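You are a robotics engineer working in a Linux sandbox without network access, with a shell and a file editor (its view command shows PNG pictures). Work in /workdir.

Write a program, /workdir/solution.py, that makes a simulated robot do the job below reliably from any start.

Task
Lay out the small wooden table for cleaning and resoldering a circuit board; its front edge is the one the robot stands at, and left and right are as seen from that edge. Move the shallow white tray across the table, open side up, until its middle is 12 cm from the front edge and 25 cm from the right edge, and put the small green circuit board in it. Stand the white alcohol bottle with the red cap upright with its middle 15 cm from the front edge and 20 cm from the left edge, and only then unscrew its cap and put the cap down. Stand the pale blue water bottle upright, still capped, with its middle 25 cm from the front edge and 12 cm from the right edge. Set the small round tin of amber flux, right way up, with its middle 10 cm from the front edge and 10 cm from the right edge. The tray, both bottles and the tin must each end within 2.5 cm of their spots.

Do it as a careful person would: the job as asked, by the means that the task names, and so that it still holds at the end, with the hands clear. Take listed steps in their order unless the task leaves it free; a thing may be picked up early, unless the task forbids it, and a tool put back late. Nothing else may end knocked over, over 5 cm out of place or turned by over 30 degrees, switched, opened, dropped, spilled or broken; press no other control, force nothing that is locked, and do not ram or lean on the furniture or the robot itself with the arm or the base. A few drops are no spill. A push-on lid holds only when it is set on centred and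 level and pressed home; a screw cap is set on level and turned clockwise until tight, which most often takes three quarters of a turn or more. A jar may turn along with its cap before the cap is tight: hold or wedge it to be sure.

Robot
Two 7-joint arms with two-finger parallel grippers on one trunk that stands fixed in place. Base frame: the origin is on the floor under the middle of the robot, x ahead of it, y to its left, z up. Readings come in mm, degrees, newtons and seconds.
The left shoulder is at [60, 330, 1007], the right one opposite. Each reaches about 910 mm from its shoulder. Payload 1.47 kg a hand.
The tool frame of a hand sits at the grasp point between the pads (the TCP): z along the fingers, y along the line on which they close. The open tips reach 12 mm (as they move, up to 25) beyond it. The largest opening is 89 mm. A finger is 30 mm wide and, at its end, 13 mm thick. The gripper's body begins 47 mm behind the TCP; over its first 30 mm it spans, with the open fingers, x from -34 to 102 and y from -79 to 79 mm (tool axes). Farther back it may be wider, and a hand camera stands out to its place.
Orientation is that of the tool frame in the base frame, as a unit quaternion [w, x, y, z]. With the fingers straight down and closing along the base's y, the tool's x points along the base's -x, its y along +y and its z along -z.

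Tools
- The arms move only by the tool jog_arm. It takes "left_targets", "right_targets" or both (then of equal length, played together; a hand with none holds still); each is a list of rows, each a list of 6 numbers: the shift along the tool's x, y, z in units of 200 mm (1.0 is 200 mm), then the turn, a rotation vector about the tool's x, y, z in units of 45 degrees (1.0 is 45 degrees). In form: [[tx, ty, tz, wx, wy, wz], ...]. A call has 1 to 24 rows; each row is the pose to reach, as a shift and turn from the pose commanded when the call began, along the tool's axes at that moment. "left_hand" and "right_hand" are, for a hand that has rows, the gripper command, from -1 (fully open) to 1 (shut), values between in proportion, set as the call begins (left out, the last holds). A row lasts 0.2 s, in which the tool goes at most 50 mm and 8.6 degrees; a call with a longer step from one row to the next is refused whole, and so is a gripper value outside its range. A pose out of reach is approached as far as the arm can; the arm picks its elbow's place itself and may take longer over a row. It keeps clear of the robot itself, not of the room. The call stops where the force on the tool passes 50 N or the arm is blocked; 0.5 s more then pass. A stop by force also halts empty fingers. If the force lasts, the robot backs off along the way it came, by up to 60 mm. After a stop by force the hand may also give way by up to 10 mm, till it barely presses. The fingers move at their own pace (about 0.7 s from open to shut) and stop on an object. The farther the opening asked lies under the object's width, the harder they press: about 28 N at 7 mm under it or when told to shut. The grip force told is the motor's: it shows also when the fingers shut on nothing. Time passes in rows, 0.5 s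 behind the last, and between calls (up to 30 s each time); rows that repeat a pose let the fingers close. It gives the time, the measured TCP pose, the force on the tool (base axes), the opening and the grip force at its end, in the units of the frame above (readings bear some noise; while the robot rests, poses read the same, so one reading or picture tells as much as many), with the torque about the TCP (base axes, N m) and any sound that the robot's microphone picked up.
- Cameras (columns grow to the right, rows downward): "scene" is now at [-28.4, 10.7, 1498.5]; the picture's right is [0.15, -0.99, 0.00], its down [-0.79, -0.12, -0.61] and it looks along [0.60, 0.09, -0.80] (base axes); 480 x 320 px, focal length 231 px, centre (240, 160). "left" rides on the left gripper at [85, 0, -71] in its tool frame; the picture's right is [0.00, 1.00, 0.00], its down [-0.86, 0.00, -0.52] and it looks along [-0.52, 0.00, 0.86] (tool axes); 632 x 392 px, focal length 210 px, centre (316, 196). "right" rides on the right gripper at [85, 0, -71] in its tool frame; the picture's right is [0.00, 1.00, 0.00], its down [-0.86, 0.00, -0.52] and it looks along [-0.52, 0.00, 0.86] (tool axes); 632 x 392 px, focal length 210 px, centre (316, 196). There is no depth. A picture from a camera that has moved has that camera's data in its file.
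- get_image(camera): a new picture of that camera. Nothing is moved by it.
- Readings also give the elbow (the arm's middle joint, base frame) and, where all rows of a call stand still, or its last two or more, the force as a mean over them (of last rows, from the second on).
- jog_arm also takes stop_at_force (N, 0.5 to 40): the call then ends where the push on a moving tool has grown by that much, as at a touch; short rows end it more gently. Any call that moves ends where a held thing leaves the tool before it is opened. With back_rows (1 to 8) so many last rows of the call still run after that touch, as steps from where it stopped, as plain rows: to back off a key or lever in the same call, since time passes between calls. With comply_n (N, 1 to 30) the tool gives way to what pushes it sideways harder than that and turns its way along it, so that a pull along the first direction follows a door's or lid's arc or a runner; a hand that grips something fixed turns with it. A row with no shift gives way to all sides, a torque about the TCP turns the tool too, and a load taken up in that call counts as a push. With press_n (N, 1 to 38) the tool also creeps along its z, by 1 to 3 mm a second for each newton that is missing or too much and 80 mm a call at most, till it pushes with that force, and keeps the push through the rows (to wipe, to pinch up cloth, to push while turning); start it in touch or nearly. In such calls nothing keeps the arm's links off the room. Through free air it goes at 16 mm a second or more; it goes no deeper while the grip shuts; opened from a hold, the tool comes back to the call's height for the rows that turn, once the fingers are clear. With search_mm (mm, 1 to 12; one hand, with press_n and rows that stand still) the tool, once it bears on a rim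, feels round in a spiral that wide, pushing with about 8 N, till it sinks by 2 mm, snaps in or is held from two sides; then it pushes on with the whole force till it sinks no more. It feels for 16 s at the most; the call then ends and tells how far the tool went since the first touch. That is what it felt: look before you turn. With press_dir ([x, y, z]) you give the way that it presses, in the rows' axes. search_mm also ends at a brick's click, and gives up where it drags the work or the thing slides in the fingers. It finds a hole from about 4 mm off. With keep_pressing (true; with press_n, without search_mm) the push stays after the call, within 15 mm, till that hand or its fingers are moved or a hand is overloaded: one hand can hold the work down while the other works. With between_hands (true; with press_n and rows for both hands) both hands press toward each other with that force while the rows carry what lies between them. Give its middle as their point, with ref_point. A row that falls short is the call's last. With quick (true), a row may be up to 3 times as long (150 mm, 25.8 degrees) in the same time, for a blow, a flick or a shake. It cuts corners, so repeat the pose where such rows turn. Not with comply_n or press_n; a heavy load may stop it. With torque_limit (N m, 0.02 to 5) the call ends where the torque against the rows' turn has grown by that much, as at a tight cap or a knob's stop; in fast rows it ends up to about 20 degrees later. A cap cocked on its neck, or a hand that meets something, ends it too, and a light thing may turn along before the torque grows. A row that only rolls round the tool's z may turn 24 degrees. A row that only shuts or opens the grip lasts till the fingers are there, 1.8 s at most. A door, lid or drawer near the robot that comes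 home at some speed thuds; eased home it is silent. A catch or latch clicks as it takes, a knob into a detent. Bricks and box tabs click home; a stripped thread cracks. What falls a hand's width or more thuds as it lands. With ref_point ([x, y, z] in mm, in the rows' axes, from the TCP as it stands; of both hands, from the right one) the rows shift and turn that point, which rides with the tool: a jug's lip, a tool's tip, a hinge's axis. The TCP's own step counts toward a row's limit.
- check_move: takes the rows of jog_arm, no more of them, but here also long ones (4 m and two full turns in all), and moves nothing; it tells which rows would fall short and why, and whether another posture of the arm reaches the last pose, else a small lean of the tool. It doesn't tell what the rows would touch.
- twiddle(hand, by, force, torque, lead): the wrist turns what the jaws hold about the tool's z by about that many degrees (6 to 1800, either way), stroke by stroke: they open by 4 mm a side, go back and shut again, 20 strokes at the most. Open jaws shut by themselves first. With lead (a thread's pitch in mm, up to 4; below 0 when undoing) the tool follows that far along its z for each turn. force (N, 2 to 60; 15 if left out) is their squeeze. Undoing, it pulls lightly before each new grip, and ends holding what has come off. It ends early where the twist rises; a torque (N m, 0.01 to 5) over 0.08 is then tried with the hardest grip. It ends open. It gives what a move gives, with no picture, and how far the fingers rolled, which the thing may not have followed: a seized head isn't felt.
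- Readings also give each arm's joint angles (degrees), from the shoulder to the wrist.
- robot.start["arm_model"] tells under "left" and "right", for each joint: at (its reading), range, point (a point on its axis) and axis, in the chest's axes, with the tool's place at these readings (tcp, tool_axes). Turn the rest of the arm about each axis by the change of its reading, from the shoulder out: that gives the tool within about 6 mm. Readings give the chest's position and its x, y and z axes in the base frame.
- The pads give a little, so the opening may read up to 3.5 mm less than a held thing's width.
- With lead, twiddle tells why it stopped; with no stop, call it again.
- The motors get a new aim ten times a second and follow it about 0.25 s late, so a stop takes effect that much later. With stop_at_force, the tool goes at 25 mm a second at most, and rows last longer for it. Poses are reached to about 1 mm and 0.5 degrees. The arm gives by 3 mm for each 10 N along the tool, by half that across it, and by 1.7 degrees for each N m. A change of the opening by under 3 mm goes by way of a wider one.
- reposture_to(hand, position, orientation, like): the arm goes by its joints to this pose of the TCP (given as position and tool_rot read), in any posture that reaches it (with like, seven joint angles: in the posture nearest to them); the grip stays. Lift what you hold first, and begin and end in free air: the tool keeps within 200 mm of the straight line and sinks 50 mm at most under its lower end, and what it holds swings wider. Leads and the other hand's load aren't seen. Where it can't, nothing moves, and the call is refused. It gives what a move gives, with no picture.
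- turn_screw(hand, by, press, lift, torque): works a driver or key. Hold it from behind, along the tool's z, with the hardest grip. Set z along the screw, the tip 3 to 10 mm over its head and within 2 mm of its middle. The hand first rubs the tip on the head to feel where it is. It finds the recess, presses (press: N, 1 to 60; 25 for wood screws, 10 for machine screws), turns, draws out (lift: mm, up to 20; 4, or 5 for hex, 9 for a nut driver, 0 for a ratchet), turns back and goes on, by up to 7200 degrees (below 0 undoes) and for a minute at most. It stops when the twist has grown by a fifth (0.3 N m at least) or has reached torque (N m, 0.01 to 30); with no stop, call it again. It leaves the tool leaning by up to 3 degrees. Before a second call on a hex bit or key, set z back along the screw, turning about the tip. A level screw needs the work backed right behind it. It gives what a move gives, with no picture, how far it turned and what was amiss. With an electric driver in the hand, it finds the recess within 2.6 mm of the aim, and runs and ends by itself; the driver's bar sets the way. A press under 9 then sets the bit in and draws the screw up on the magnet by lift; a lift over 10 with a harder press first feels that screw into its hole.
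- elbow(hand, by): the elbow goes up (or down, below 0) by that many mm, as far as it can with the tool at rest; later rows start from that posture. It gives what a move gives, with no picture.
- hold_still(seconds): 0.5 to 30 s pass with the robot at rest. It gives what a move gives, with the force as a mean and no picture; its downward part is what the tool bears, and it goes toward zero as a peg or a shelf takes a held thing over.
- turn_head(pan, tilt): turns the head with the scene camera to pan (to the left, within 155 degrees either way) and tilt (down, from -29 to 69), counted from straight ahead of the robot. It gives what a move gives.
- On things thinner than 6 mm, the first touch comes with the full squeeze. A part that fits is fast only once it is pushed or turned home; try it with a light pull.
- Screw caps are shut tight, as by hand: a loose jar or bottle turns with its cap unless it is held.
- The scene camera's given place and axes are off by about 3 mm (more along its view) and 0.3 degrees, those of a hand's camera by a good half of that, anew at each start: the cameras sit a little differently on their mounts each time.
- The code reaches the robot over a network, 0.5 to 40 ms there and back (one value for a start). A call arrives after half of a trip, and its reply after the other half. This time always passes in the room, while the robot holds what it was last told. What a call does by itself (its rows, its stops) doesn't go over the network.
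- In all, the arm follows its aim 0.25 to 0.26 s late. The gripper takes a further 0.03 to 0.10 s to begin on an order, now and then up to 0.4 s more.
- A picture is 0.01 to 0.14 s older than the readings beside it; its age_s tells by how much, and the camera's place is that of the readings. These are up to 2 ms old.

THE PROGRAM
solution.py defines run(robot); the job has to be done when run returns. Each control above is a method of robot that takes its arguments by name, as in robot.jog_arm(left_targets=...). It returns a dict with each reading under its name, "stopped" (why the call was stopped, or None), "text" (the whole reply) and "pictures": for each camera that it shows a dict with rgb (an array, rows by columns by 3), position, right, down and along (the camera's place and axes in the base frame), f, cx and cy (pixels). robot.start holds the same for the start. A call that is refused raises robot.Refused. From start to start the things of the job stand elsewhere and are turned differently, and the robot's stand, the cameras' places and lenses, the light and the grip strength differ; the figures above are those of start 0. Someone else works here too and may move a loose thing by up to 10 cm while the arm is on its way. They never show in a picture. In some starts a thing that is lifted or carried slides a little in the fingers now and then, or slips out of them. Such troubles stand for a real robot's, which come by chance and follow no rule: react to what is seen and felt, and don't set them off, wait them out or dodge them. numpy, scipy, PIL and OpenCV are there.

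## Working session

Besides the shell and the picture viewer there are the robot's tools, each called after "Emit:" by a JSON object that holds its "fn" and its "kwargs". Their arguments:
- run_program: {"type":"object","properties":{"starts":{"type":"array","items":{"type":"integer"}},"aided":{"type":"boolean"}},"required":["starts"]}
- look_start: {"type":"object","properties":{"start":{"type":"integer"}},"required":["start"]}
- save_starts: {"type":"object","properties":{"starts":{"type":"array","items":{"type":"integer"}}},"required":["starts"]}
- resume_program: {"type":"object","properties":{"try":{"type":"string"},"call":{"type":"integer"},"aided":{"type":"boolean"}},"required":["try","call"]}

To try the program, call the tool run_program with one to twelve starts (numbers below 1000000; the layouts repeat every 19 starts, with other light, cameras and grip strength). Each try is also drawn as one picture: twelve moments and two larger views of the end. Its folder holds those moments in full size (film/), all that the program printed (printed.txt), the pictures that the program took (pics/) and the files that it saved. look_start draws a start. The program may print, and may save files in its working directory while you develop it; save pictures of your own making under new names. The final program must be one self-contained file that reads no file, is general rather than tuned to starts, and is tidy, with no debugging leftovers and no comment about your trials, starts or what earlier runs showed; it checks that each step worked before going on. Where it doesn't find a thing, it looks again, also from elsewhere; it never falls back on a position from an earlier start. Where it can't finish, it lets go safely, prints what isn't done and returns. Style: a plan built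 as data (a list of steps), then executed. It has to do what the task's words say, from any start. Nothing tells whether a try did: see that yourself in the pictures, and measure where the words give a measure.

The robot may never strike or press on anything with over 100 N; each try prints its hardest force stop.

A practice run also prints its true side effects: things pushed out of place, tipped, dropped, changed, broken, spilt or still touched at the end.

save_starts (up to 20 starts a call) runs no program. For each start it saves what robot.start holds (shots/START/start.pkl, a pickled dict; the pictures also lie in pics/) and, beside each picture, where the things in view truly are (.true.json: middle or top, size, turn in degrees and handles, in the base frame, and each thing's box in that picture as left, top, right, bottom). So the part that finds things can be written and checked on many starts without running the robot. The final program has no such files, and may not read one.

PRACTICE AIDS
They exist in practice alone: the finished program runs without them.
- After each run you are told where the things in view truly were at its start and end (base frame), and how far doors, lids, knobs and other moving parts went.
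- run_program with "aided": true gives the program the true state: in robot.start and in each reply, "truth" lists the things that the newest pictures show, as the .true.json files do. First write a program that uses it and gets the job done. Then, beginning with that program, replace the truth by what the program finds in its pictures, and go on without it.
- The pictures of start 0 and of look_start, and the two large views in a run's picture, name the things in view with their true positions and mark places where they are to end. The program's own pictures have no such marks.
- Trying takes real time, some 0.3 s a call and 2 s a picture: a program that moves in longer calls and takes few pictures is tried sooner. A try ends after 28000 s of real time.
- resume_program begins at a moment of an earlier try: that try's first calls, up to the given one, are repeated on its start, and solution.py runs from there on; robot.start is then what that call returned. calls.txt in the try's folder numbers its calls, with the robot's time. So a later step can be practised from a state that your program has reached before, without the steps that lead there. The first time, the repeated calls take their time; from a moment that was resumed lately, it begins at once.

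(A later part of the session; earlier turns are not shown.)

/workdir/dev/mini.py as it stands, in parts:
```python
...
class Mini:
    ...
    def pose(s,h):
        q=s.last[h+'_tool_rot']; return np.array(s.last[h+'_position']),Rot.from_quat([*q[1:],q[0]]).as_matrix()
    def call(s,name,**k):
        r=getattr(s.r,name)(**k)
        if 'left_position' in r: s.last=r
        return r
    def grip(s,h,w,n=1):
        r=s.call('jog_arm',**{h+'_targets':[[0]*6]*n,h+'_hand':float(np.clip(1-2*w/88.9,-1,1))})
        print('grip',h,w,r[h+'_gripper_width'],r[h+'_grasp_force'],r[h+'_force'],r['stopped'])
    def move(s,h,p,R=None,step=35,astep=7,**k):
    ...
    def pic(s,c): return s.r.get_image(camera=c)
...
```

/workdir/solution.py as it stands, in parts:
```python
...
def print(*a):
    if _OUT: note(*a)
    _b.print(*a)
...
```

```bash
cd /workdir; cat dev/parts/p4_vision.py; cat dev/mini.py; cat dev/hook_trace.py; cat dev/build.py
```

```text
# ---------------------------------------------------------------- seeing

def ramp(values, start, end):
    return np.clip((values - start) / (end - start), 0, 1).astype(np.float32)


def wood_tones(tones):
    """Of these pixels' tones, those of the wood: the most orange colour that many of them have."""
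    tones = tones[:, (tones[2] > 3.7) & (np.abs(tones[0] - tones[1]) < 0.33)]
    if tones.shape[1] < 300:
        return np.float32([0.3, 0.39, 4.8])
    orange = tones[0] + tones[1]
    level = np.percentile(orange, 96)
    for _ in range(5):
        level = np.median(orange[np.abs(orange - level) < 0.22])
    return np.median(tones[:, np.abs(orange - level) < 0.22], axis=1)


def colour_maps(rgb, where):
    """How much each pixel looks like each colour. The wood among the pixels marked sets the white balance."""
    red, green, blue = cv2.split(np.log(cv2.GaussianBlur(rgb.astype(np.float32), (0, 0), 0.7) + 4))
    tones = np.stack([red - green, green - blue, green])
    warm, yellow, light = tones + (np.float32([0.28, 0.32, 0]) - wood_tones(tones[:, where]))[:, None, None]
    off_wood = ramp(np.hypot(warm - 0.29, (yellow - 0.34) / 1.5), 0.09, 0.23)
    return {"wood": (1 - off_wood) * ramp(light, -0.9, -0.5),
            "not wood": np.maximum(off_wood, ramp(light, 0.25, 0.45)),
            "pale": ramp(warm, 0.22, 0.08) * ramp(yellow, -0.2, -0.1) * ramp(light, -1.5, -1.1),
            "white": ramp(warm + yellow, 0.48, 0.3) * ramp(warm + yellow, -0.22, -0.1) * ramp(light, -0.5, -0.1),
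            "green": ramp(yellow - warm, 0.07, 0.2) * ramp(warm, 0.2, 0.08),
            "amber": ramp(yellow, 0.42, 0.75) * ramp(warm, 0.12, 0.24),
            "red": ramp(warm - yellow, 0.2, 0.55),
            "blue": ramp(yellow, -0.24, -0.52)}


class View:
    """A picture, and how far each of its pixels is known to see."""

    def __init__(self, picture, balls, table=None):
        self.position = np.array(picture["position"], float)
        self.axes = np.array([picture["right"], picture["down"], picture["along"]], float)
        self.focal, self.centre = picture["f"], np.array([picture["cx"], picture["cy"]]) - 0.5
        rows, columns = np.indices(picture["rgb"].shape[:2])
        rays = np.stack([columns - self.centre[0], rows - self.centre[1], np.full(rows.shape, self.focal)], -1)
        self.rays = unit(rays @ self.axes).astype(np.float32)
        self.reach = np.full(rows.shape, 5000, np.float32)
        self.hide(balls)
        where = self.reach == 5000
        if table:
            ranges = (self.position[2] - TOP) / np.maximum(-self.rays[..., 2:], 0.01)
            where &= table.inset(self.position[:2] + ranges * self.rays[..., :2]) > 0
        self.maps = colour_maps(picture["rgb"], where)

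    def hide(self, balls):
        """Takes note that nothing behind these balls shows."""
        for middle, radius in zip(balls[:, :3] - self.position, balls[:, 3]):
            far = np.linalg.norm(middle)
            radius = 1.1 * radius + 0.012 * far
            if far > radius + 15:
                covered = self.rays @ np.float32(middle) > np.sqrt(far ** 2 - radius ** 2)
                self.reach[covered] = np.minimum(self.reach[covered], far - radius)

    def sample(self, colours, points):
        """How much the points look like each colour, and whether they show at all."""
        own = (points - self.position) @ self.axes.T
        pixels = np.where(own[..., 2:] > 20, own[..., :2] / np.maximum(own[..., 2:], 1) * self.focal + self.centre, -9)
        where = pixels.reshape(-1, 2).T[::-1]
        shows = map_coordinates(self.reach, where, order=0).reshape(own.shape[:-1]) > np.linalg.norm(own, axis=-1)
        return np.array([map_coordinates(self.maps[colour], where, order=1).reshape(shows.shape)
                         for colour in colours]), shows

    def doubt(self, points):
        """How far off a place may be that is judged from this picture and its known height."""
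        offsets = points - self.position
        return 1 + 0.005 * (offsets ** 2).sum(-1) / np.maximum(-offsets[..., 2], 6)

    def contrast(self, mark, lift, guesses, depths):
        """For each colour and each guess of (x, y, yaw): the step in colour along the mark's outline, and how
        much of the outline shows."""
        rim, normals = (turned(part, guesses[:, 2:]) for part in outline(mark.half, mark.radius))
        rim = rim + guesses[:, None, :2]
        away = np.clip(2.5 * (unit(rim - self.position[:2]) * normals).sum(-1), -1, 1)
        points = np.dstack([rim, TOP + lift + (mark.high + mark.low + away * (mark.high - mark.low)) / 2])
        rays, normals = points - self.position, np.dstack([normals, away / 2])
        pixel = np.linalg.norm(rays, axis=-1) / self.focal
        outward = unit(normals - unit(rays) * (unit(rays) * normals).sum(-1, keepdims=True))
        steps = np.hypot(np.reshape(depths, (-1, 1, 1)), pixel)[..., None] * outward
        inner, inner_shows = self.sample(mark.colours, points - steps)
        outer, outer_shows = self.sample(mark.colours, points + steps)
        shows = inner_shows & outer_shows
        return ((inner - outer) * shows).mean((1, 3)), shows.mean((0, 2))


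def scores(views, mark, lift, guesses, depths):
    """How well each guess fits the pictures together, the nearer and steeper ones counting for more."""
    total = weight = 0
    for view in views:
        steps, shows = view.contrast(mark, lift, guesses, depths)
        trust = 1 / view.doubt(np.c_[guesses[:, :2], np.full(len(guesses), TOP + lift + mark.high)])
        total, weight = total + trust * steps.max(0), weight + trust * (shows + 0.05)
    return total / weight


def refine(views, mark, lift, guess, sizes):
    """The best fit near a guess, in ever finer steps."""
    spin = np.degrees(1 / max(mark.half)) if any(mark.half) else 0
    moves = np.array(list(product(range(-2, 3), range(-2, 3), range(-2, 3) if spin else [0])))
    for size in sizes:
        guesses = guess + size * moves * (1, 1, spin)
        fits = scores(views, mark, lift, guesses, (size, 2.2 * size))
        guess = guesses[np.argmax(fits - 0.002 * np.linalg.norm(moves, axis=1))]
    return guess


def search(views, mark, lift, spots, yaws, depth):
    """The guess among the spots and turns that fits the mark's own colour best."""
    guesses = np.array([(*xy, yaw) for xy in spots for yaw in yaws])
    return guesses[np.argmax(scores(views, replace(mark, colours=mark.colours[:1]), lift, guesses, (depth,)))]


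def shown_in(views, colour, xy, height):
    """For each picture and point: whether it shows there in this colour, and whether it shows at all."""
    points = np.concatenate([xy, np.broadcast_to(TOP + height, xy.shape[:-1])[..., None]], -1)
    likeness, shows = map(np.array, zip(*(view.sample([colour], points) for view in views)))
    return (likeness[:, 0] > 0.5) & shows, shows


def find_table(views):
    """The table, or None. Its front edge is the long one that is nearer to the robot."""
    spots = np.mgrid[-300:1400:20, -1200:1200:20].reshape(2, -1).T
    wooden, shows = shown_in(views, "wood", spots, 0)
    spots = spots[shows.any(0) & (wooden == shows).all(0)]
    if len(spots) < 100:
        return None
    middles = np.median(spots, axis=0) + np.mgrid[-210:211:30, -210:211:30].reshape(2, -1).T
    guess = refine(views, TABLE_MARK, 0, search(views, TABLE_MARK, 0, middles, range(0, 180, 6), 32), (16, 8, 4, 2, 1))
    if scores(views, TABLE_MARK, 0, guess[None], (8, 16))[0] < 0.5:
        return None
    table = Table(guess[:2], guess[2])
    return table if table.to_own(np.zeros(2))[1] < TABLE_SIZE[1] / 2 else replace(table, yaw=table.yaw - 180)


@dataclass(frozen=True)
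class Sighting:
    """A mark as one picture shows it."""
    guess: np.ndarray
    score: float        # in the colour that fits best
    proof: float        # in the mark's own colour
    doubt: float


def sightings(views, mark, lift, guess):
    """The mark near a guess, from each picture that shows it."""
    found = []
    for view in views:
        if view.contrast(mark, lift, guess[None], (4,))[1][0] > 0.3:
            fit = refine([view], mark, lift, guess, (4, 2, 1, 0.5))
            steps, shows = (part[..., 0] for part in view.contrast(mark, lift, fit[None], (4, 8)))
            steps = steps / max(shows, 0.75)
            if steps.max() > 0.5:
                doubt = view.doubt(np.array([*fit[:2], TOP + lift + mark.high])) / (shows * steps.max() ** 2)
                found.append(Sighting(fit, steps.max(), steps[0], doubt))
    return found


def sightings_among(views, kind, lift, spots):
    """The mark of a thing at whichever of the spots it shows best in its own colour."""
    mark = kind.mark
    spots = spots[shown_in(views, mark.colours[0], spots, lift + mark.high - 10 * kind.is_tall)[0].any(0)]
    for height in (35, 70, 105) if kind.is_tall else ():
        spots = spots[~shown_in(views, "wood", spots, height)[0].any(0)]
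    if not len(spots):
        return []
    guess = search(views, mark, lift, spots, [0] if kind.is_round else range(0, 180, 15), 8)
    found = sightings(views, mark, lift, guess)
    return found if any(sighting.proof > 0.6 and sighting.doubt < 25 for sighting in found) else []


def locate(views, kind, known, spots, least=0.5):
    """Where a thing is, at its known place or else at one of the spots, or None if the pictures don't show."""
    lift = known.lift if known else 0.0
    found = sightings(views, kind.mark, lift, np.array([*known.xy, known.yaw])) if known else []
    best = max((sighting.score for sighting in found), default=0)
    if best < 0.8:
        others = sightings_among(views, kind, lift, spots)
        found = others if any(sighting.score > best + 0.1 for sighting in others) else found
    if not any(sighting.score > least for sighting in found):
        return None
    weights = np.array([sighting.doubt for sighting in found]) ** -2.0
    x, y, yaw = np.average([sighting.guess for sighting in found], axis=0, weights=weights)
    place = Place(np.array([x, y]), yaw, lift, doubt=kind.mark.vagueness / np.sqrt(weights.sum()))
    if known is None:
        return place
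    if known.doubt < place.doubt / 1.5 and distance(known.xy, place.xy) < np.clip(2 * place.doubt, 12, 25):
        return known
    return replace(place, yaw=known.yaw + wrap(yaw - known.yaw, 180))


def observe(views, scene, overview):
    """Brings the scene up to date with the pictures, and tells which things they show."""
    seen, everywhere = set(), scene.table.grid(7).reshape(-1, 2)
    for name in ("water bottle", "alcohol bottle", "tray", "board", "tin", "cap"):
        known = scene.places.get(name)
        spots = everywhere[np.linalg.norm(everywhere - known.xy, axis=1) < 160] if known and not overview else everywhere
        if scene.kinds[name] is OPEN_BOTTLE and locate(views, KINDS[name], known, spots, least=0.8):
            scene.note_cap(name, is_on=True)
        if name == "cap" and scene.kinds["alcohol bottle"] is not OPEN_BOTTLE:
            seen |= {"cap"} if "alcohol bottle" in seen else set()
        elif place := locate(views, scene.kinds[name], known, spots):
            scene.places[name] = place
            seen.add(name)
            for view in views if scene.kinds[name].is_tall else ():
                view.hide(scene.kinds[name].balls(place))
    note_clutter(views if overview else [], scene)
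    return seen


def note_clutter(views, scene):
    """Puts prisms over whatever else lies on the table."""
    if views:
        wooden, shows = shown_in(views, "wood", scene.cells, 8)
        scene.is_cluttered = np.where(shows.any(0), ~wooden.any(0), scene.is_cluttered)
    points = np.pad(scene.cells, ((0, 0), (0, 0), (0, 2)))[:, :, None] + (0, 0, TOP, 0)
    known = [block for name, place in scene.places.items() for block in scene.kinds[name].blocks(place)]
    scene.is_cluttered &= clearance(points, known) > 12
    mask = cv2.morphologyEx(scene.is_cluttered.astype(np.uint8), cv2.MORPH_OPEN, np.ones((3, 3), np.uint8))
    count, labels = cv2.connectedComponents(cv2.dilate(mask, np.ones((3, 3), np.uint8)))
    boxes = [cv2.minAreaRect(np.float32(scene.cells[labels == label])) for label in range(1, count)]
    scene.clutter = [prism(middle, TOP + 40, np.divide(size, 2), 8, yaw) for middle, size, yaw in boxes]


import numpy as np, time, pickle
from scipy.spatial.transform import Rotation as Rot
class Mini:
    def __init__(s,robot): s.r=robot; s.last=robot.start
    def pose(s,h):
        q=s.last[h+'_tool_rot']; return np.array(s.last[h+'_position']),Rot.from_quat([*q[1:],q[0]]).as_matrix()
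    def call(s,name,**k):
        r=getattr(s.r,name)(**k)
        if 'left_position' in r: s.last=r
        return r
    def grip(s,h,w,n=1):
        r=s.call('jog_arm',**{h+'_targets':[[0]*6]*n,h+'_hand':float(np.clip(1-2*w/88.9,-1,1))})
        print('grip',h,w,r[h+'_gripper_width'],r[h+'_grasp_force'],r[h+'_force'],r['stopped'])
    def move(s,h,p,R=None,step=35,astep=7,**k):
        p0,R0=s.pose(h); R=R0 if R is None else R; p=np.array(p,float)
        rv=Rot.from_matrix(R0.T@R).as_rotvec(degrees=True)
        n=int(max(1,np.ceil(np.linalg.norm(p-p0)/step),np.ceil(np.linalg.norm(rv)/astep)))
        P=[(p0+(p-p0)*i/n,R0@Rot.from_rotvec(rv*i/n,degrees=True).as_matrix()) for i in range(1,n+1)]
        P.append(P[-1])
        while P:
            c,P=P[:24],P[24:]; a,A=s.pose(h)
            rows=[[*(A.T@(x-a)/200),*(Rot.from_matrix(A.T@X).as_rotvec(degrees=True)/45)] for x,X in c]
            r=s.call('jog_arm',**{h+'_targets':[[float(v) for v in row] for row in rows]},**k)
            if r['stopped']: break
        a,A=s.pose(h)
        print('move',h,np.round(p),'err',np.round(a-p,1),round(np.degrees(Rot.from_matrix(A.T@R).magnitude()),1),'J',r[h+'_joint angles'],'F',r[h+'_force'],'w',r[h+'_gripper_width'],str(r['stopped'])[:60])
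        return r
    def pic(s,c): return s.r.get_image(camera=c)
def ori(az,tilt=0):
    """camera side (tool x) toward azimuth az; fingers lean toward it by tilt"""
    a,t=np.radians([az,tilt]); e=np.array([np.cos(a),np.sin(a),0]); u=np.array([0,0,1.])
    z=e*np.sin(t)-u*np.cos(t); x=e*np.cos(t)+u*np.sin(t)
    return np.c_[x,np.cross(z,x),z]


# ======== development hooks: tracing
import time as _time, pickle as _pickle, builtins as _b
np.set_printoptions(precision=1, suppress=True, linewidth=170)
_W = []; LOG = []; _OUT = []; _SHOTS = []
_NAMES = {"parts tray": "tray", "bare logic board": "board", "flux tin": "tin", "alcohol bottle": "alcohol bottle", "distilled water bottle": "water bottle"}
def note(*a):
    if _OUT: _b.print(*a, file=_OUT[0], flush=True)
    else: _b.print(*a)
def print(*a):
    if _OUT: note(*a)
    _b.print(*a)
def _tab(p):
    if not _W or not hasattr(_W[0], "scene"): return np.round(p)
    T = _W[0].scene.table
    return np.round(np.r_[turned(p[:2] - T.middle, -T.yaw) + TABLE_SIZE / 2, p[2] - TOP, wrap(p[3] - T.yaw), p[4]], 1)
_call = Body.call
def _traced(self, control, **k):
    t0 = _time.time()
    side = k.get("hand") or ("left" if "left_targets" in k else "right")
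    try:
        r = _call(self, control, **k)
    except Setback as e:
        note("   !!", control, side, e); raise
    opts = {a: (round(b, 2) if isinstance(b, float) else b) for a, b in k.items() if a in ("stop_at_force", "press_n", "left_hand", "right_hand", "force")}
    extra = [l for l in r["text"].split("\n") if not l.startswith(("left_", "right_", "chest", "head ", "t:", "left joints", "right joints"))]
    if control == "reposture_to": opts = "dq=%.1f" % np.abs(self.joints(side) - k["like"]).max()
    note("  %6.1f %-9s %s %s J%s w%.1f g%.1f F%s %s %s" % (r["t"], control[:9], side[0].upper(), _tab(self.pose(side)), np.round(self.joints(side)).astype(int).tolist(),
          self.opening(side), r[side + "_grasp_force"], r[side + "_force"], opts or "", " | ".join(extra)[:110]))
    return r
Body.call = _traced
def _picture(self, camera):
    r = self.robot.get_image(camera=camera); p = r["pictures"][camera]
    _SHOTS.append((camera, {**{k: v for k, v in p.items() if k != "rgb"}, "png": cv2.imencode(".png", np.ascontiguousarray(p["rgb"]))[1]}, r.get("truth", [])))
    return p
Body.picture = _picture
_observe = observe
def observe(views, scene, overview):
    lifts = {n: p.lift for n, p in scene.places.items()}; before = dict(scene.places); t0 = _time.process_time()
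    seen = _observe(views, scene, overview)
    if _OUT:
        shots = _SHOTS[:] if not (len(LOG) == 0 and not before) else []
        truth = {_NAMES[t["name"]]: t for c, p, ts in shots for t in ts if t["name"] in _NAMES and "centre" in t}
        def one(n):
            p = scene.places.get(n)
            if p is None or n not in seen: return n[:3] + " -"
            s = "%s %s d%.0f" % (n[:3], scene.table.to_own(p.xy).round().astype(int).tolist(), p.doubt) + ("=" if p is before.get(n) else "")
            if n in truth: s += " e%.0f" % distance(p.xy, truth[n]["centre"])
            return s
        note("   look#%d" % len(LOG), "".join(c[0] for c, _, _ in shots), "|", " | ".join(one(n) for n in KINDS), "| clutter", len(scene.clutter), "cpu %.1f" % (_time.process_time() - t0))
        if shots:
            LOG.append(dict(pics={c: p for c, p, _ in shots}, truth={c: t for c, _, t in shots}, overview=overview, lifts=lifts, before={n: (p.xy, p.yaw, p.lift, p.doubt) for n, p in before.items()},
                            after={n: (p.xy, p.yaw, p.lift, p.doubt) for n, p in scene.places.items()}, seen=seen, clutter=scene.clutter, table=(scene.table.middle, scene.table.yaw),
                            now={k: v for k, v in _W[0].body.now.items() if k not in ("pictures", "truth", "text", "arm_model")},
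                            open=scene.kinds["alcohol bottle"] is OPEN_BOTTLE))
            _SHOTS.clear()
    return seen
def _wrap(cls, name):
    f = getattr(cls, name)
    def g(self, *a, **k):
        if not _W: _W.append(self)
        def show(x):
            if isinstance(x, Approach): h = x.hold; return "%s turn%.0f w%.0f lean%.0f shift%.0f" % (h.side, h.turn, h.width, h.lean, h.shift)
            if isinstance(x, Place): return str(_tab(np.r_[x.xy, TOP + x.lift, x.yaw, 0])[:4])
            return str(x)
        if name != "first_views": note(name.upper(), *[show(x) for x in a], "cpu %.1f" % _time.process_time())
        return f(self, *a, **k)
    setattr(cls, name, g)
for _n in ("first_views", "transfer", "unscrew", "survey", "set_aside"): _wrap(Worker, _n)
_run = run
def run(robot):
    _W.clear(); LOG.clear(); _SHOTS.clear()
    if type(robot).__name__ != "Mock": _OUT[:] = [open("trace.txt", "w")]
    try:
        _run(robot)
    finally:
        if LOG:
            _pickle.dump(dict(log=LOG, start={k: v for k, v in robot.start.items()}), open("looks.pkl", "wb"))
import sys,glob
def source(*hooks):
    s=''.join(open(f).read() for f in sorted(glob.glob('/workdir/dev/parts/p*.py')))
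    return s+''.join(open(f'/workdir/dev/hook_{h}.py').read() for h in hooks)
if __name__=='__main__':
    open('/workdir/solution.py','w').write(source(*sys.argv[1:]))
```

```bash
cd /workdir; ls runs/015_start32 runs/015_start32/pics runs/015_start32/film; cat runs/015_start32/calls.txt | cut -c1-200 | sed -n 40,80p
```

```text
runs/015_start32:
calls.txt
film
film.png
pics
printed.txt
solution.py

runs/015_start32/film:
00_0s.png
01_42s.png
02_65s.png
03_96s.png
04_124s.png
05_146s.png
06_180s.png
07_203s.png
08_223s.png
09_245s.png
10_256s.png
11_265s.png

runs/015_start32/pics:
000_left.json
000_left.png
000_right.json
000_right.png
000_scene.json
000_scene.png
004_scene.json
004_scene.png
005_left.json
005_left.png
006_right.json
006_right.png
011_right.json
011_right.png
012_scene.json
012_scene.png
013_left.json
013_left.png
015_scene.json
015_scene.png
016_left.json
016_left.png
025_scene.json
025_scene.png
026_left.json
026_left.png
032_scene.json
032_scene.png
033_left.json
033_left.png
038_left.json
038_left.png
039_scene.json
039_scene.png
040_right.json
040_right.png
042_scene.json
042_scene.png
043_right.json
043_right.png
058_scene.json
058_scene.png
059_left.json
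059_left.png
060_right.json
060_right.png
063_left.json
063_left.png
064_scene.json
064_scene.png
065_right.json
065_right.png
067_scene.json
067_scene.png
068_right.json
068_right.png
078_scene.json
078_scene.png
079_right.json
079_right.png
084_scene.json
084_scene.png
085_right.json
085_right.png
090_right.json
090_right.png
091_scene.json
091_scene.png
092_left.json
092_left.png
094_scene.json
094_scene.png
095_left.json
095_left.png
102_scene.json
102_scene.png
103_left.json
103_left.png
107_scene.json
107_scene.png
108_left.json
108_left.png
111_scene.json
111_scene.png
112_left.json
112_left.png
113_right.json
113_right.png
115_scene.json
115_scene.png
116_left.json
116_left.png
117_right.json
117_right.png
119_scene.json
119_scene.png
120_left.json
120_left.png
121_right.json
121_right.png
124_scene.json
124_scene.png
125_left.json
125_left.png
126_right.json
126_right.png
128_scene.json
128_scene.png
129_left.json
129_left.png
130_right.json
130_right.png
132_scene.json
132_scene.png
133_left.json
133_left.png
134_right.json
134_right.png
137_scene.json
137_scene.png
138_left.json
138_left.png
139_right.json
139_right.png
141_scene.json
141_scene.png
142_left.json
142_left.png
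143_right.json
143_right.png
145_scene.json
145_scene.png
146_left.json
146_left.png
147_right.json
147_right.png
150_scene.json
150_scene.png
151_left.json
151_left.png
152_right.json
152_right.png
154_scene.json
154_scene.png
155_left.json
155_left.png
156_right.json
156_right.png
158_scene.json
158_scene.png
159_left.json
159_left.png
160_right.json
160_right.png
165_left.json
165_left.png
166_scene.json
166_scene.png
167_right.json
167_right.png
169_scene.json
169_scene.png
170_right.json
170_right.png
176_scene.json
176_scene.png
177_right.json
177_right.png
181_scene.json
181_scene.png
182_right.json
182_right.png
185_left.json
185_left.png
186_scene.json
186_scene.png
187_right.json
187_right.png
189_scene.json
189_scene.png
190_right.json
190_right.png
200_scene.json
200_scene.png
201_left.json
201_left.png
202_right.json
202_right.png
205_left.json
205_left.png
206_scene.json
206_scene.png
207_right.json
207_right.png
209_scene.json
209_scene.png
210_right.json
210_right.png
218_scene.json
218_scene.png
219_right.json
219_right.png
224_scene.json
224_scene.png
225_right.json
225_right.png
227_scene.json
227_scene.png
228_left.json
228_left.png
229_right.json
229_right.png
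231_scene.json
231_scene.png
232_left.json
232_left.png
233_right.json
233_right.png
235_scene.json
235_scene.png
236_left.json
236_left.png
237_right.json
237_right.png
240_scene.json
240_scene.png
241_left.json
241_left.png
242_right.json
242_right.png
244_scene.json
244_scene.png
245_left.json
245_left.png
246_right.json
246_right.png
248_scene.json
248_scene.png
249_left.json
249_left.png
250_right.json
250_right.png
252_scene.json
252_scene.png
253_left.json
253_left.png
254_right.json
254_right.png
40 65.4 s jog_arm
41 67.3 s jog_arm
42 68.4 s jog_arm
43 69.2 s jog_arm
44 71.2 s jog_arm
45 73.2 s jog_arm
46 74.1 s jog_arm
47 76.4 s jog_arm
48 78.0 s reposture_to
49 78.0 s get_image
50 78.2 s get_image
51 78.4 s get_image
52 81.5 s reposture_to
53 82.3 s jog_arm
54 82.3 s get_image
55 82.5 s get_image
56 82.7 s get_image
57 84.9 s jog_arm
58 84.9 s get_image
59 85.1 s get_image
60 87.1 s jog_arm
61 89.0 s jog_arm
62 90.1 s jog_arm
63 92.0 s jog_arm
64 93.1 s jog_arm
65 93.8 s jog_arm
66 96.3 s jog_arm
67 96.3 s get_image
68 96.5 s get_image
69 99.0 s jog_arm
70 99.9 s jog_arm
71 101.8 s jog_arm
72 101.9 s get_image
73 102.0 s get_image
74 104.8 s reposture_to
75 107.6 s reposture_to
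76 108.5 s jog_arm
77 108.5 s get_image
78 108.7 s get_image
79 108.9 s get_image
80 110.2 s jog_arm
```

```bash
cd /workdir; sed -n 80,100p runs/015_start32/calls.txt; grep -n -A22 "TRANSFER alcohol" runs/015_start32/printed.txt | head -60 | cut -c1-230
```

```text
80 110.2 s jog_arm
81 110.2 s get_image
82 110.4 s get_image
83 112.1 s jog_arm
84 114.2 s jog_arm
85 115.3 s jog_arm
86 116.2 s jog_arm
87 119.5 s jog_arm
88 119.5 s get_image
89 119.7 s get_image
90 122.0 s jog_arm
91 123.1 s jog_arm
92 124.4 s jog_arm
93 124.4 s get_image
94 124.6 s get_image
95 127.0 s reposture_to
96 129.9 s reposture_to
97 129.9 s get_image
98 130.1 s get_image
99 130.4 s get_image
100 132.4 s reposture_to
50:TRANSFER alcohol bottle left turn345 w35 lean0 shift0 [200. 150.   0.  45.] cpu 31.3
51-   104.8 reposture R [ 472.3 -283.1  399.5   67.3   35.2] J[-40, -44, -2, 132, 31, 77, -67] w70.9 g0.1 F[0.7, 0.2, 0.1] dq=2.8 
52-   107.6 reposture L [ 40.3 266.  240.6  30.1  -0.1] J[11, -15, 2, 127, 0, 68, -2] w88.8 g0.0 F[0.1, -0.4, -0.2] dq=2.0 
53-   108.5 jog_arm   L [ 40.3 266.  240.6  29.7  -0.1] J[12, -15, 2, 127, 0, 68, -2] w66.8 g0.0 F[-0.2, -0.5, 0.3] {'left_hand': -0.51} 
54-   110.2 jog_arm   L [ 42.  265.9 241.   30.3  -0.1] J[12, -15, 2, 126, 0, 68, -2] w66.8 g0.0 F[0.4, 0.5, 1.0]  
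55-   112.1 jog_arm   L [ 42.2 264.9 201.9  29.8   0.3] J[12, -13, 2, 132, 0, 61, -2] w66.8 g0.1 F[0.5, -1.0, 0.4]  
56-   114.2 jog_arm   L [ 42.8 265.5 180.8  29.9   0.2] J[12, -12, 2, 134, 1, 58, -2] w66.8 g0.0 F[-0.1, -0.3, -0.1] {'stop_at_force': 3} 
57-   115.3 jog_arm   L [ 42.4 265.7 181.   30.1  -0.2] J[11, -12, 2, 134, 1, 58, -2] w34.9 g27.9 F[0.4, 0.0, 0.7] {'left_hand': 0.48} 
58-   116.2 jog_arm   L [ 42.4 265.8 200.2  30.3   0.1] J[11, -13, 2, 132, 0, 61, -2] w34.9 g28.2 F[0.8, 0.3, -1.8]  
59-   119.5 jog_arm   L [198.8 149.8 200.2  14.6   0. ] J[22, 7, 13, 110, -2, 63, 5] w34.9 g27.5 F[0.6, -0.2, -2.6]  
60-   122.0 jog_arm   L [198.  149.4 181.3  14.6   0.1] J[22, 8, 13, 112, -2, 60, 6] w34.9 g28.3 F[0.4, 0.1, -1.7] {'stop_at_force': 3} stopped in row 2 (left hand): the force on the tool changed by as much as was asked; the comma
61-   123.1 jog_arm   L [198.1 149.3 180.9  14.6   0.1] J[22, 8, 13, 112, -2, 60, 6] w67.0 g0.1 F[-0.2, -0.3, -0.7] {'left_hand': -0.51} 
62-   124.4 jog_arm   L [198.1 149.8 242.1  14.6   0.1] J[22, 6, 13, 105, -1, 70, 5] w67.0 g0.1 F[0.4, 0.6, 0.6]  heard: thud
63-SURVEY {'alcohol bottle'} cpu 34.3
64-   127.0 reposture L [-212.7  375.1  400.2   29.9   35.2] J[-50, -44, -1, 131, 32, 78, -69] w67.0 g0.0 F[-0.4, 1.2, -0.5] dq=0.7 heard: thud, thud
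65-   129.9 reposture R [298.1 175.9 380.1  77.4  35. ] J[21, -2, 12, 105, 0, 42, 0] w70.9 g0.0 F[0.5, -0.1, -0.6] dq=11.7 
66-   132.4 reposture R [110.2 186.5 379.9  95.4  34.9] J[30, -2, 21, 105, 1, 42, 0] w70.9 g0.1 F[0.5, 1.0, -0.1] dq=21.0 
67-   134.8 reposture R [473.8 106.  379.8  59.7  34.9] J[11, -1, 3, 105, 1, 42, -1] w70.9 g0.0 F[0.0, -0.3, 0.1] dq=3.3 
68-   138.6 reposture R [ 472.7 -283.   400.5   67.3   34.8] J[-40, -43, -2, 131, 30, 77, -67] w70.9 g0.1 F[-0.3, 0.2, 0.8] dq=3.6 
69-   141.5 reposture L [253.7 256.6 379.8  19.7  35. ] J[22, -4, 3, 108, 1, 42, -1] w67.0 g0.1 F[0.1, -0.3, 1.1] dq=3.3 
70-   143.8 reposture L [164.4 419.3 380.8  38.   34.9] J[12, -4, -5, 107, 0, 42, 0] w67.0 g0.1 F[0.9, 0.1, 0.7] dq=5.4 
71-   146.4 reposture L [287.8  75.  380.    1.6  35.1] J[41, -4, 2, 108, 0, 41, 0] w67.0 g0.0 F[-0.5, -0.3, 0.8] dq=2.0 
72-set the alcohol bottle on its spot: not everything is to be seen
```

```bash
cd /workdir; cat dev/mont.py; python3 - <<'E'
from PIL import Image
ims=[Image.open(f'runs/015_start32/pics/{n}.png').convert('RGB') for n in ('092_left','095_left','103_left','108_left')]
W,H=ims[0].size
m=Image.new('RGB',(2*W,2*H))
for i,im in enumerate(ims): m.paste(im,((i%2)*W,(i//2)*H))
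m.save('view/s32_left.png')
E
```

```text
import sys,cv2,numpy as np
out,cols,scale=sys.argv[1],int(sys.argv[2]),float(sys.argv[3])
ims=[]
for f in sys.argv[4:]:
    im=cv2.imread(f); im=cv2.resize(im,None,fx=scale,fy=scale,interpolation=cv2.INTER_CUBIC if scale>1 else cv2.INTER_AREA)
    cv2.putText(im,f.split('/')[-1],(4,14),0,0.5,(0,0,255),1); ims.append(im)
H=max(i.shape[0] for i in ims);W=max(i.shape[1] for i in ims)
ims=[np.pad(i,((0,H-i.shape[0]),(0,W-i.shape[1]),(0,0))) for i in ims]
while len(ims)%cols: ims.append(ims[0]*0)
cv2.imwrite(out,np.vstack([np.hstack(ims[i:i+cols]) for i in range(0,len(ims),cols)]))
```

View /workdir/view/s32_left.png

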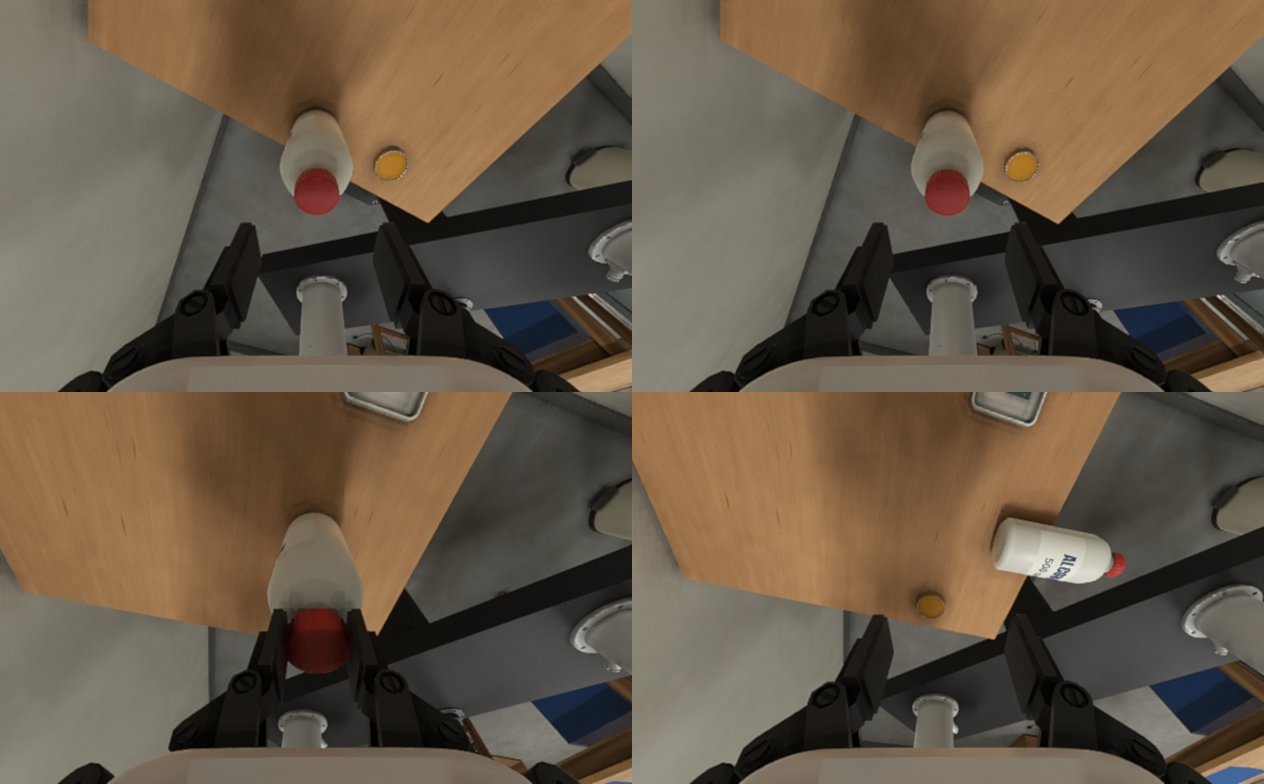

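```bash
cd /workdir; cp solution.py dev/last_full_solution.py; cat dev/mini.py > solution.py; cat >> solution.py <<'E'
def run(robot):
    m=Mini(robot); h='left'
    def show(tag):
        r=m.pic('left')
        for t in r.get('truth',[]):
            if 'alcohol' in t['name'] or 'lid' in t['name']: print(tag, r.get('t'), t)
    print(m.pose(h)[0], robot.start['left_force'], robot.start['left_moment'], robot.start['text'][-400:])
    show('held')
    m.grip(h,67)
    show('open')
    show('open2')
    m.call('hold_still',seconds=1.0)
    show('wait')
    m.call('hold_still',seconds=2.0)
    show('wait2')
    p,R=m.pose(h)
    m.move(h,p+[0,0,60],step=30)
    show('up')
E
```

```text
(no output)
```

Emit:
{"fn": "resume_program", "kwargs": {"try": "015_start32", "call": 90, "aided": true}}

```text
start 32: the program ran to its end; ended at 126 s after 10 calls; force stops 0; side effects: none; picture: runs/016_start32/film.png
truly, at the start (base frame, mm): parts tray middle [684.0, 207.0, 768.0], turned -45.0 degrees; side table top [629.0, -177.0, 760.0], turned -45.0 degrees; bare logic board middle [556.0, 66.0, 761.0], turned 8.0 degrees; alcohol bottle middle [449.0, 238.0, 846.0], turned -102.0 degrees; side table middle [658.0, 50.0, 380.0], turned -45.0 degrees; distilled water bottle middle [722.0, 9.0, 846.0], turned -105.0 degrees; flux tin middle [375.0, 139.0, 767.0], turned -18.0 degrees; lid middle [449.0, 238.0, 927.0], turned -102.0 degrees; lid middle [722.0, 9.0, 927.0], turned -105.0 degrees
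truly, at the end (base frame, mm): parts tray middle [596.0, -111.0, 768.0], turned -45.0 degrees; side table top [629.0, -177.0, 760.0], turned -45.0 degrees; bare logic board middle [593.0, -111.0, 765.0], turned -44.0 degrees; alcohol bottle middle [466.0, 22.0, 846.0], turned -116.0 degrees; side table middle [658.0, 50.0, 380.0], turned -45.0 degrees; distilled water bottle middle [722.0, 9.0, 846.0], turned -105.0 degrees; flux tin middle [375.0, 139.0, 767.0], turned -18.0 degrees; lid middle [466.0, 22.0, 927.0], turned -116.0 degrees; glue tube middle [824.0, 188.0, 770.0], turned 35.0 degrees
ld None {'name': 'lid', 'centre': [722.0, 9.0, 927.0], 'size': [35.0, 35.0, 16.0], 'yaw': -105.0, 'tilt': 0, 'foot_top_z': [919.0, 935.0]}
grip left 67 67.1 0.0 [-0.4, -0.7, 0.1] None
open None {'name': 'alcohol bottle', 'centre': [468.0, 26.0, 848.0], 'size': [70.0, 68.0, 172.0], 'yaw': -116.0, 'tilt': 3, 'foot_top_z': [759.0, 936.0]}
open None {'name': 'lid', 'centre': [469.0, 31.0, 929.0], 'size': [35.0, 35.0, 16.0], 'yaw': -116.0, 'tilt': 3, 'foot_top_z': [920.0, 938.0]}
open None {'name': 'lid', 'centre': [722.0, 9.0, 927.0], 'size': [35.0, 35.0, 16.0], 'yaw': -105.0, 'tilt': 0, 'foot_top_z': [919.0, 935.0]}
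open2 None {'name': 'alcohol bottle', 'centre': [468.0, 26.0, 848.0], 'size': [70.0, 68.0, 172.0], 'yaw': -116.0, 'tilt': 3, 'foot_top_z': [759.0, 936.0]}
open2 None {'name': 'lid', 'centre': [469.0, 31.0, 929.0], 'size': [35.0, 35.0, 16.0], 'yaw': -116.0, 'tilt': 3, 'foot_top_z': [920.0, 938.0]}
open2 None {'name': 'lid', 'centre': [722.0, 9.0, 927.0], 'size': [35.0, 35.0, 16.0], 'yaw': -105.0, 'tilt': 0, 'foot_top_z': [919.0, 935.0]}
wait None {'name': 'alcohol bottle', 'centre': [468.0, 26.0, 848.0], 'size': [70.0, 68.0, 172.0], 'yaw': -116.0, 'tilt': 3, 'foot_top_z': [759.0, 936.0]}
wait None {'name': 'lid', 'centre': [469.0, 31.0, 929.0], 'size': [35.0, 35.0, 16.0], 'yaw': -116.0, 'tilt': 3, 'foot_top_z': [920.0, 938.0]}
wait None {'name': 'lid', 'centre': [722.0, 9.0, 927.0], 'size': [35.0, 35.0, 16.0], 'yaw': -105.0, 'tilt': 0, 'foot_top_z': [919.0, 935.0]}
wait2 None {'name': 'alcohol bottle', 'centre': [468.0, 26.0, 848.0], 'size': [70.0, 68.0, 172.0], 'yaw': -116.0, 'tilt': 3, 'foot_top_z': [759.0, 936.0]}
wait2 None {'name': 'lid', 'centre': [469.0, 31.0, 929.0], 'size': [35.0, 35.0, 16.0], 'yaw': -116.0, 'tilt': 3, 'foot_top_z': [920.0, 938.0]}
wait2 None {'name': 'lid', 'centre': [722.0, 9.0, 927.0], 'size': [35.0, 35.0, 16.0], 'yaw': -105.0, 'tilt': 0, 'foot_top_z': [919.0, 935.0]}
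move left [ 477.   44. 1001.] err [-0.9  0.6  0.3] 0.0 J [22.8, 5.6, 12.1, 104.6, -1.1, 69.9, 4.9] F [1.2, -0.4, -0.2] w 67.1 None
up None {'name': 'alcohol bottle', 'centre': [466.0, 22.0, 846.0], 'size': [70.0, 68.0, 172.0], 'yaw': -116.0, 'tilt': 0, 'foot_top_z': [760.0, 932.0]}
up None {'name': 'lid', 'centre': [466.0, 22.0, 927.0], 'size': [35.0, 35.0, 16.0], 'yaw': -116.0, 'tilt': 0, 'foot_top_z': [919.0, 935.0]}
up None {'name': 'lid', 'centre': [722.0, 9.0, 927.0], 'size': [35.0, 35.0, 16.0], 'yaw': -105.0, 'tilt': 0, 'foot_top_z': [919.0, 935.0]}
```

```bash
cd /workdir; head -30 runs/016_start32/printed.txt | cut -c1-400; ls runs/016_start32/pics; sed -n 86,105p runs/016_start32/calls.txt
```

```text
[476.9  44.5 941. ] [0.7, 0.2, -1.6] [-0.01, -0.01, -0.05] .3, -67.0]
right_elbow: [-66.6, -229.6, 1253.7]
left joints allow a turn about the tool's z of: [180.0, -170.0]
chest position: [-0.2, 0.1, 1006.9]
chest axes: [[1.0, 0.0, 0.0], [0.0, 1.0, 0.0], [0.0, 0.0, 1.0]]
head pan, tilt: [8.9, 57.8]
stopped in row 2 (left hand): the force on the tool changed by as much as was asked; the commanded pose now lies on the row's line, as far along as the tool got
held None {'name': 'alcohol bottle', 'centre': [477.0, 45.0, 846.0], 'size': [70.0, 68.0, 172.0], 'yaw': -117.0, 'tilt': 1, 'foot_top_z': [760.0, 933.0]}
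held None {'name': 'lid', 'centre': [477.0, 44.0, 928.0], 'size': [35.0, 35.0, 16.0], 'yaw': -117.0, 'tilt': 1, 'foot_top_z': [919.0, 936.0]}
held None {'name': 'lid', 'centre': [722.0, 9.0, 927.0], 'size': [35.0, 35.0, 16.0], 'yaw': -105.0, 'tilt': 0, 'foot_top_z': [919.0, 935.0]}
grip left 67 67.1 0.0 [-0.4, -0.7, 0.1] None
open None {'name': 'alcohol bottle', 'centre': [468.0, 26.0, 848.0], 'size': [70.0, 68.0, 172.0], 'yaw': -116.0, 'tilt': 3, 'foot_top_z': [759.0, 936.0]}
open None {'name': 'lid', 'centre': [469.0, 31.0, 929.0], 'size': [35.0, 35.0, 16.0], 'yaw': -116.0, 'tilt': 3, 'foot_top_z': [920.0, 938.0]}
open None {'name': 'lid', 'centre': [722.0, 9.0, 927.0], 'size': [35.0, 35.0, 16.0], 'yaw': -105.0, 'tilt': 0, 'foot_top_z': [919.0, 935.0]}
open2 None {'name': 'alcohol bottle', 'centre': [468.0, 26.0, 848.0], 'size': [70.0, 68.0, 172.0], 'yaw': -116.0, 'tilt': 3, 'foot_top_z': [759.0, 936.0]}
open2 None {'name': 'lid', 'centre': [469.0, 31.0, 929.0], 'size': [35.0, 35.0, 16.0], 'yaw': -116.0, 'tilt': 3, 'foot_top_z': [920.0, 938.0]}
open2 None {'name': 'lid', 'centre': [722.0, 9.0, 927.0], 'size': [35.0, 35.0, 16.0], 'yaw': -105.0, 'tilt': 0, 'foot_top_z': [919.0, 935.0]}
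wait None {'name': 'alcohol bottle', 'centre': [468.0, 26.0, 848.0], 'size': [70.0, 68.0, 172.0], 'yaw': -116.0, 'tilt': 3, 'foot_top_z': [759.0, 936.0]}
wait None {'name': 'lid', 'centre': [469.0, 31.0, 929.0], 'size': [35.0, 35.0, 16.0], 'yaw': -116.0, 'tilt': 3, 'foot_top_z': [920.0, 938.0]}
wait None {'name': 'lid', 'centre': [722.0, 9.0, 927.0], 'size': [35.0, 35.0, 16.0], 'yaw': -105.0, 'tilt': 0, 'foot_top_z': [919.0, 935.0]}
wait2 None {'name': 'alcohol bottle', 'centre': [468.0, 26.0, 848.0], 'size': [70.0, 68.0, 172.0], 'yaw': -116.0, 'tilt': 3, 'foot_top_z': [759.0, 936.0]}
wait2 None {'name': 'lid', 'centre': [469.0, 31.0, 929.0], 'size': [35.0, 35.0, 16.0], 'yaw': -116.0, 'tilt': 3, 'foot_top_z': [920.0, 938.0]}
wait2 None {'name': 'lid', 'centre': [722.0, 9.0, 927.0], 'size': [35.0, 35.0, 16.0], 'yaw': -105.0, 'tilt': 0, 'foot_top_z': [919.0, 935.0]}
move left [ 477.   44. 1001.] err [-0.9  0.6  0.3] 0.0 J [22.8, 5.6, 12.1, 104.6, -1.1, 69.9, 4.9] F [1.2, -0.4, -0.2] w 67.1 None
up None {'name': 'alcohol bottle', 'centre': [466.0, 22.0, 846.0], 'size': [70.0, 68.0, 172.0], 'yaw': -116.0, 'tilt': 0, 'foot_top_z': [760.0, 932.0]}
up None {'name': 'lid', 'centre': [466.0, 22.0, 927.0], 'size': [35.0, 35.0, 16.0], 'yaw': -116.0, 'tilt': 0, 'foot_top_z': [919.0, 935.0]}
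up None {'name': 'lid', 'centre': [722.0, 9.0, 927.0], 'size': [35.0, 35.0, 16.0], 'yaw': -105.0, 'tilt': 0, 'foot_top_z': [919.0, 935.0]}
109_left.json
109_left.png
111_left.json
111_left.png
112_left.json
112_left.png
114_left.json
114_left.png
117_left.json
117_left.png
119_left.json
119_left.png
86 113.7 s jog_arm
87 117.0 s jog_arm
88 117.0 s get_image
89 117.2 s get_image
90 119.5 s jog_arm
91 119.5 s get_image
92 120.4 s jog_arm
93 120.4 s get_image
94 120.4 s get_image
95 122.0 s hold_still
96 122.0 s get_image
97 124.5 s hold_still
98 124.5 s get_image
99 125.7 s jog_arm
100 125.7 s get_image
```

```bash
cd /workdir; cat dev/mini.py > solution.py; cat >> solution.py <<'E'
def run(robot):
    m=Mini(robot); h='left'
    def show(tag):
        r=m.pic('left')
        for t in r.get('truth',[]):
            if 'alcohol' in t['name']: print('   ',tag, t['centre'],t['yaw'],t['tilt'],t['foot_top_z'])
    show('held')
    for w in (31,38,43,48,55,67):
        m.grip(h,w); print(m.last['left_moment'], m.last['t'])
        show(w)
    p,R=m.pose(h)
    m.move(h,p+[0,0,60],step=30)
    show('up')
E
```

```text
(no output)
```

Emit:
{"fn": "resume_program", "kwargs": {"try": "015_start32", "call": 90, "aided": true}}

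```text
start 32: the program ran to its end; ended at 126 s after 15 calls; force stops 0; side effects: none; picture: runs/017_start32/film.png
truly, at the start (base frame, mm): parts tray middle [684.0, 207.0, 768.0], turned -45.0 degrees; side table top [629.0, -177.0, 760.0], turned -45.0 degrees; bare logic board middle [556.0, 66.0, 761.0], turned 8.0 degrees; alcohol bottle middle [449.0, 238.0, 846.0], turned -102.0 degrees; side table middle [658.0, 50.0, 380.0], turned -45.0 degrees; distilled water bottle middle [722.0, 9.0, 846.0], turned -105.0 degrees; flux tin middle [375.0, 139.0, 767.0], turned -18.0 degrees; lid middle [449.0, 238.0, 927.0], turned -102.0 degrees; lid middle [722.0, 9.0, 927.0], turned -105.0 degrees
truly, at the end (base frame, mm): parts tray middle [596.0, -111.0, 768.0], turned -45.0 degrees; side table top [629.0, -177.0, 760.0], turned -45.0 degrees; bare logic board middle [593.0, -111.0, 765.0], turned -44.0 degrees; alcohol bottle middle [478.0, 47.0, 846.0], turned -117.0 degrees; side table middle [658.0, 50.0, 380.0], turned -45.0 degrees; distilled water bottle middle [722.0, 9.0, 846.0], turned -105.0 degrees; flux tin middle [375.0, 139.0, 767.0], turned -18.0 degrees; lid middle [478.0, 47.0, 927.0], turned -117.0 degrees; glue tube middle [824.0, 188.0, 770.0], turned 35.0 degrees
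    held [477.0, 45.0, 846.0] -117.0 1 [760.0, 933.0]
grip left 31 34.8 10.1 [-0.3, -0.3, -2.2] None
[-0.02, -0.03, -0.02] 120.2
    31 [477.0, 45.0, 847.0] -117.0 1 [760.0, 933.0]
grip left 38 38.2 0.6 [1.2, 0.2, 0.0] None
[0.01, -0.02, -0.02] 121.4
    38 [477.0, 47.0, 846.0] -117.0 0 [760.0, 932.0]
grip left 43 43.2 0.0 [-0.4, -0.3, 0.5] None
[0.01, 0.01, 0.0] 122.4
    43 [478.0, 47.0, 846.0] -117.0 0 [760.0, 932.0]
grip left 48 48.5 0.0 [-0.4, -0.8, -0.3] None
[0.0, -0.01, 0.01] 123.3
    48 [478.0, 47.0, 846.0] -117.0 0 [760.0, 932.0]
grip left 55 55.1 0.1 [0.7, 0.1, 0.4] None
[0.04, -0.02, -0.02] 124.3
    55 [478.0, 47.0, 846.0] -117.0 0 [760.0, 932.0]
grip left 67 67.5 0.2 [-0.2, -0.7, 0.7] None
[0.01, 0.01, 0.0] 125.2
    67 [478.0, 47.0, 846.0] -117.0 0 [760.0, 932.0]
move left [ 477.   45. 1001.] err [-0.6 -0.3 -0.2] 0.0 J [22.9, 5.7, 12.1, 104.6, -1.2, 69.9, 5.0] F [-0.7, 0.1, 1.0] w 67.5 None
    up [478.0, 47.0, 846.0] -117.0 0 [760.0, 932.0]
```

```bash
cd /workdir; python3 dev/mont.py view/m.png 2 1 runs/016_start32/pics/109_left.png runs/016_start32/pics/111_left.png
```

```text
(no output)
```

View /workdir/view/m.png

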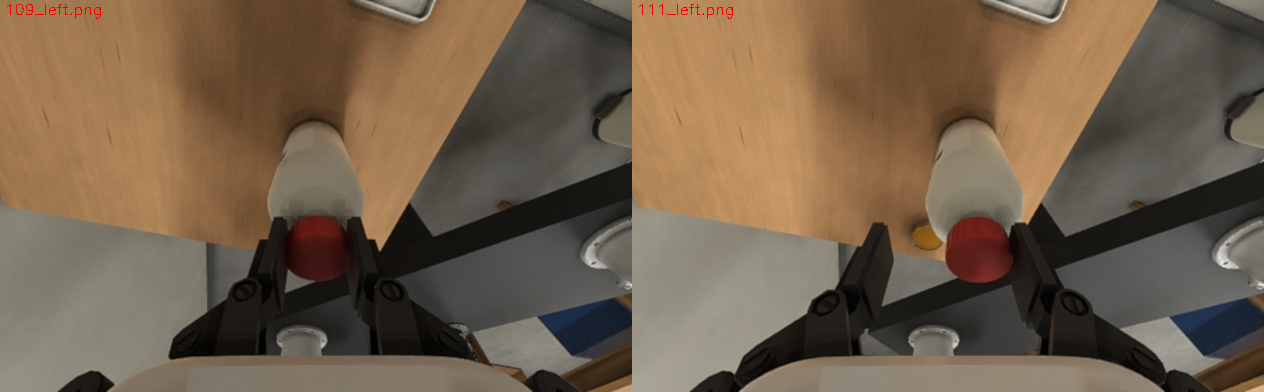

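```bash
cd /workdir; cat > dev/rel.py <<'E'
import sys
body='''
def run(robot):
    m=Mini(robot); h=%r
    def show(tag):
        r=m.pic(h)
        for t in r.get('truth',[]):
            if 'alcohol' in t['name']: print('   ',tag, t['centre'],t['yaw'],t['tilt'],t['foot_top_z'])
    for w in %s:
        if w<0: m.call('hold_still',seconds=-w)
        else: m.grip(h,w)
        show(w)
    p,R=m.pose(h)
    m.move(h,p+[0,0,60],step=30)
    show('up')
'''%(sys.argv[1],sys.argv[2])
open('/workdir/solution.py','w').write(open('/workdir/dev/mini.py').read()+body)
E
python3 dev/rel.py left "[-3,89,-2]"
```

```text
(no output)
```

Emit:
{"fn": "resume_program", "kwargs": {"try": "015_start32", "call": 90, "aided": true}}

```text
start 32: the program ran to its end; ended at 129 s after 8 calls; force stops 0; side effects: none; picture: runs/018_start32/film.png
truly, at the start (base frame, mm): parts tray middle [684.0, 207.0, 768.0], turned -45.0 degrees; side table top [629.0, -177.0, 760.0], turned -45.0 degrees; bare logic board middle [556.0, 66.0, 761.0], turned 8.0 degrees; alcohol bottle middle [449.0, 238.0, 846.0], turned -102.0 degrees; side table middle [658.0, 50.0, 380.0], turned -45.0 degrees; distilled water bottle middle [722.0, 9.0, 846.0], turned -105.0 degrees; flux tin middle [375.0, 139.0, 767.0], turned -18.0 degrees; lid middle [449.0, 238.0, 927.0], turned -102.0 degrees; lid middle [722.0, 9.0, 927.0], turned -105.0 degrees
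truly, at the end (base frame, mm): parts tray middle [596.0, -111.0, 768.0], turned -45.0 degrees; side table top [629.0, -177.0, 760.0], turned -45.0 degrees; bare logic board middle [593.0, -111.0, 765.0], turned -44.0 degrees; alcohol bottle middle [446.0, -11.0, 846.0], turned -118.0 degrees; side table middle [658.0, 50.0, 380.0], turned -45.0 degrees; distilled water bottle middle [722.0, 9.0, 846.0], turned -105.0 degrees; flux tin middle [375.0, 139.0, 767.0], turned -18.0 degrees; lid middle [446.0, -11.0, 927.0], turned -118.0 degrees; glue tube middle [824.0, 188.0, 770.0], turned 35.0 degrees
    -3 [477.0, 45.0, 847.0] -117.0 1 [760.0, 933.0]
grip left 89 88.6 0.4 [0.7, -0.4, 0.2] None
    89 [456.0, 8.0, 850.0] -115.0 11 [759.0, 942.0]
    -2 [456.0, 8.0, 850.0] -115.0 11 [759.0, 941.0]
move left [ 476.   45. 1001.] err [-0.9  1.   0. ] 0.0 J [22.8, 5.5, 12.1, 105.0, -1.2, 69.7, 5.0] F [0.3, 0.3, -0.2] w 88.6 None
    up [446.0, -11.0, 846.0] -118.0 0 [760.0, 932.0]
```

```bash
cd /workdir; ls runs/018_start32/pics runs/018_start32/film; python3 dev/mont.py view/m.png 2 1 runs/018_start32/pics/*left.png
```

```text
runs/018_start32/film:
00_117s.png
01_117s.png
02_117s.png
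03_125s.png
04_125s.png
05_125s.png
06_125s.png
07_125s.png
08_125s.png
09_129s.png
10_129s.png
11_129s.png

runs/018_start32/pics:
111_left.json
111_left.png
114_left.json
114_left.png
116_left.json
116_left.png
118_left.json
118_left.png
```

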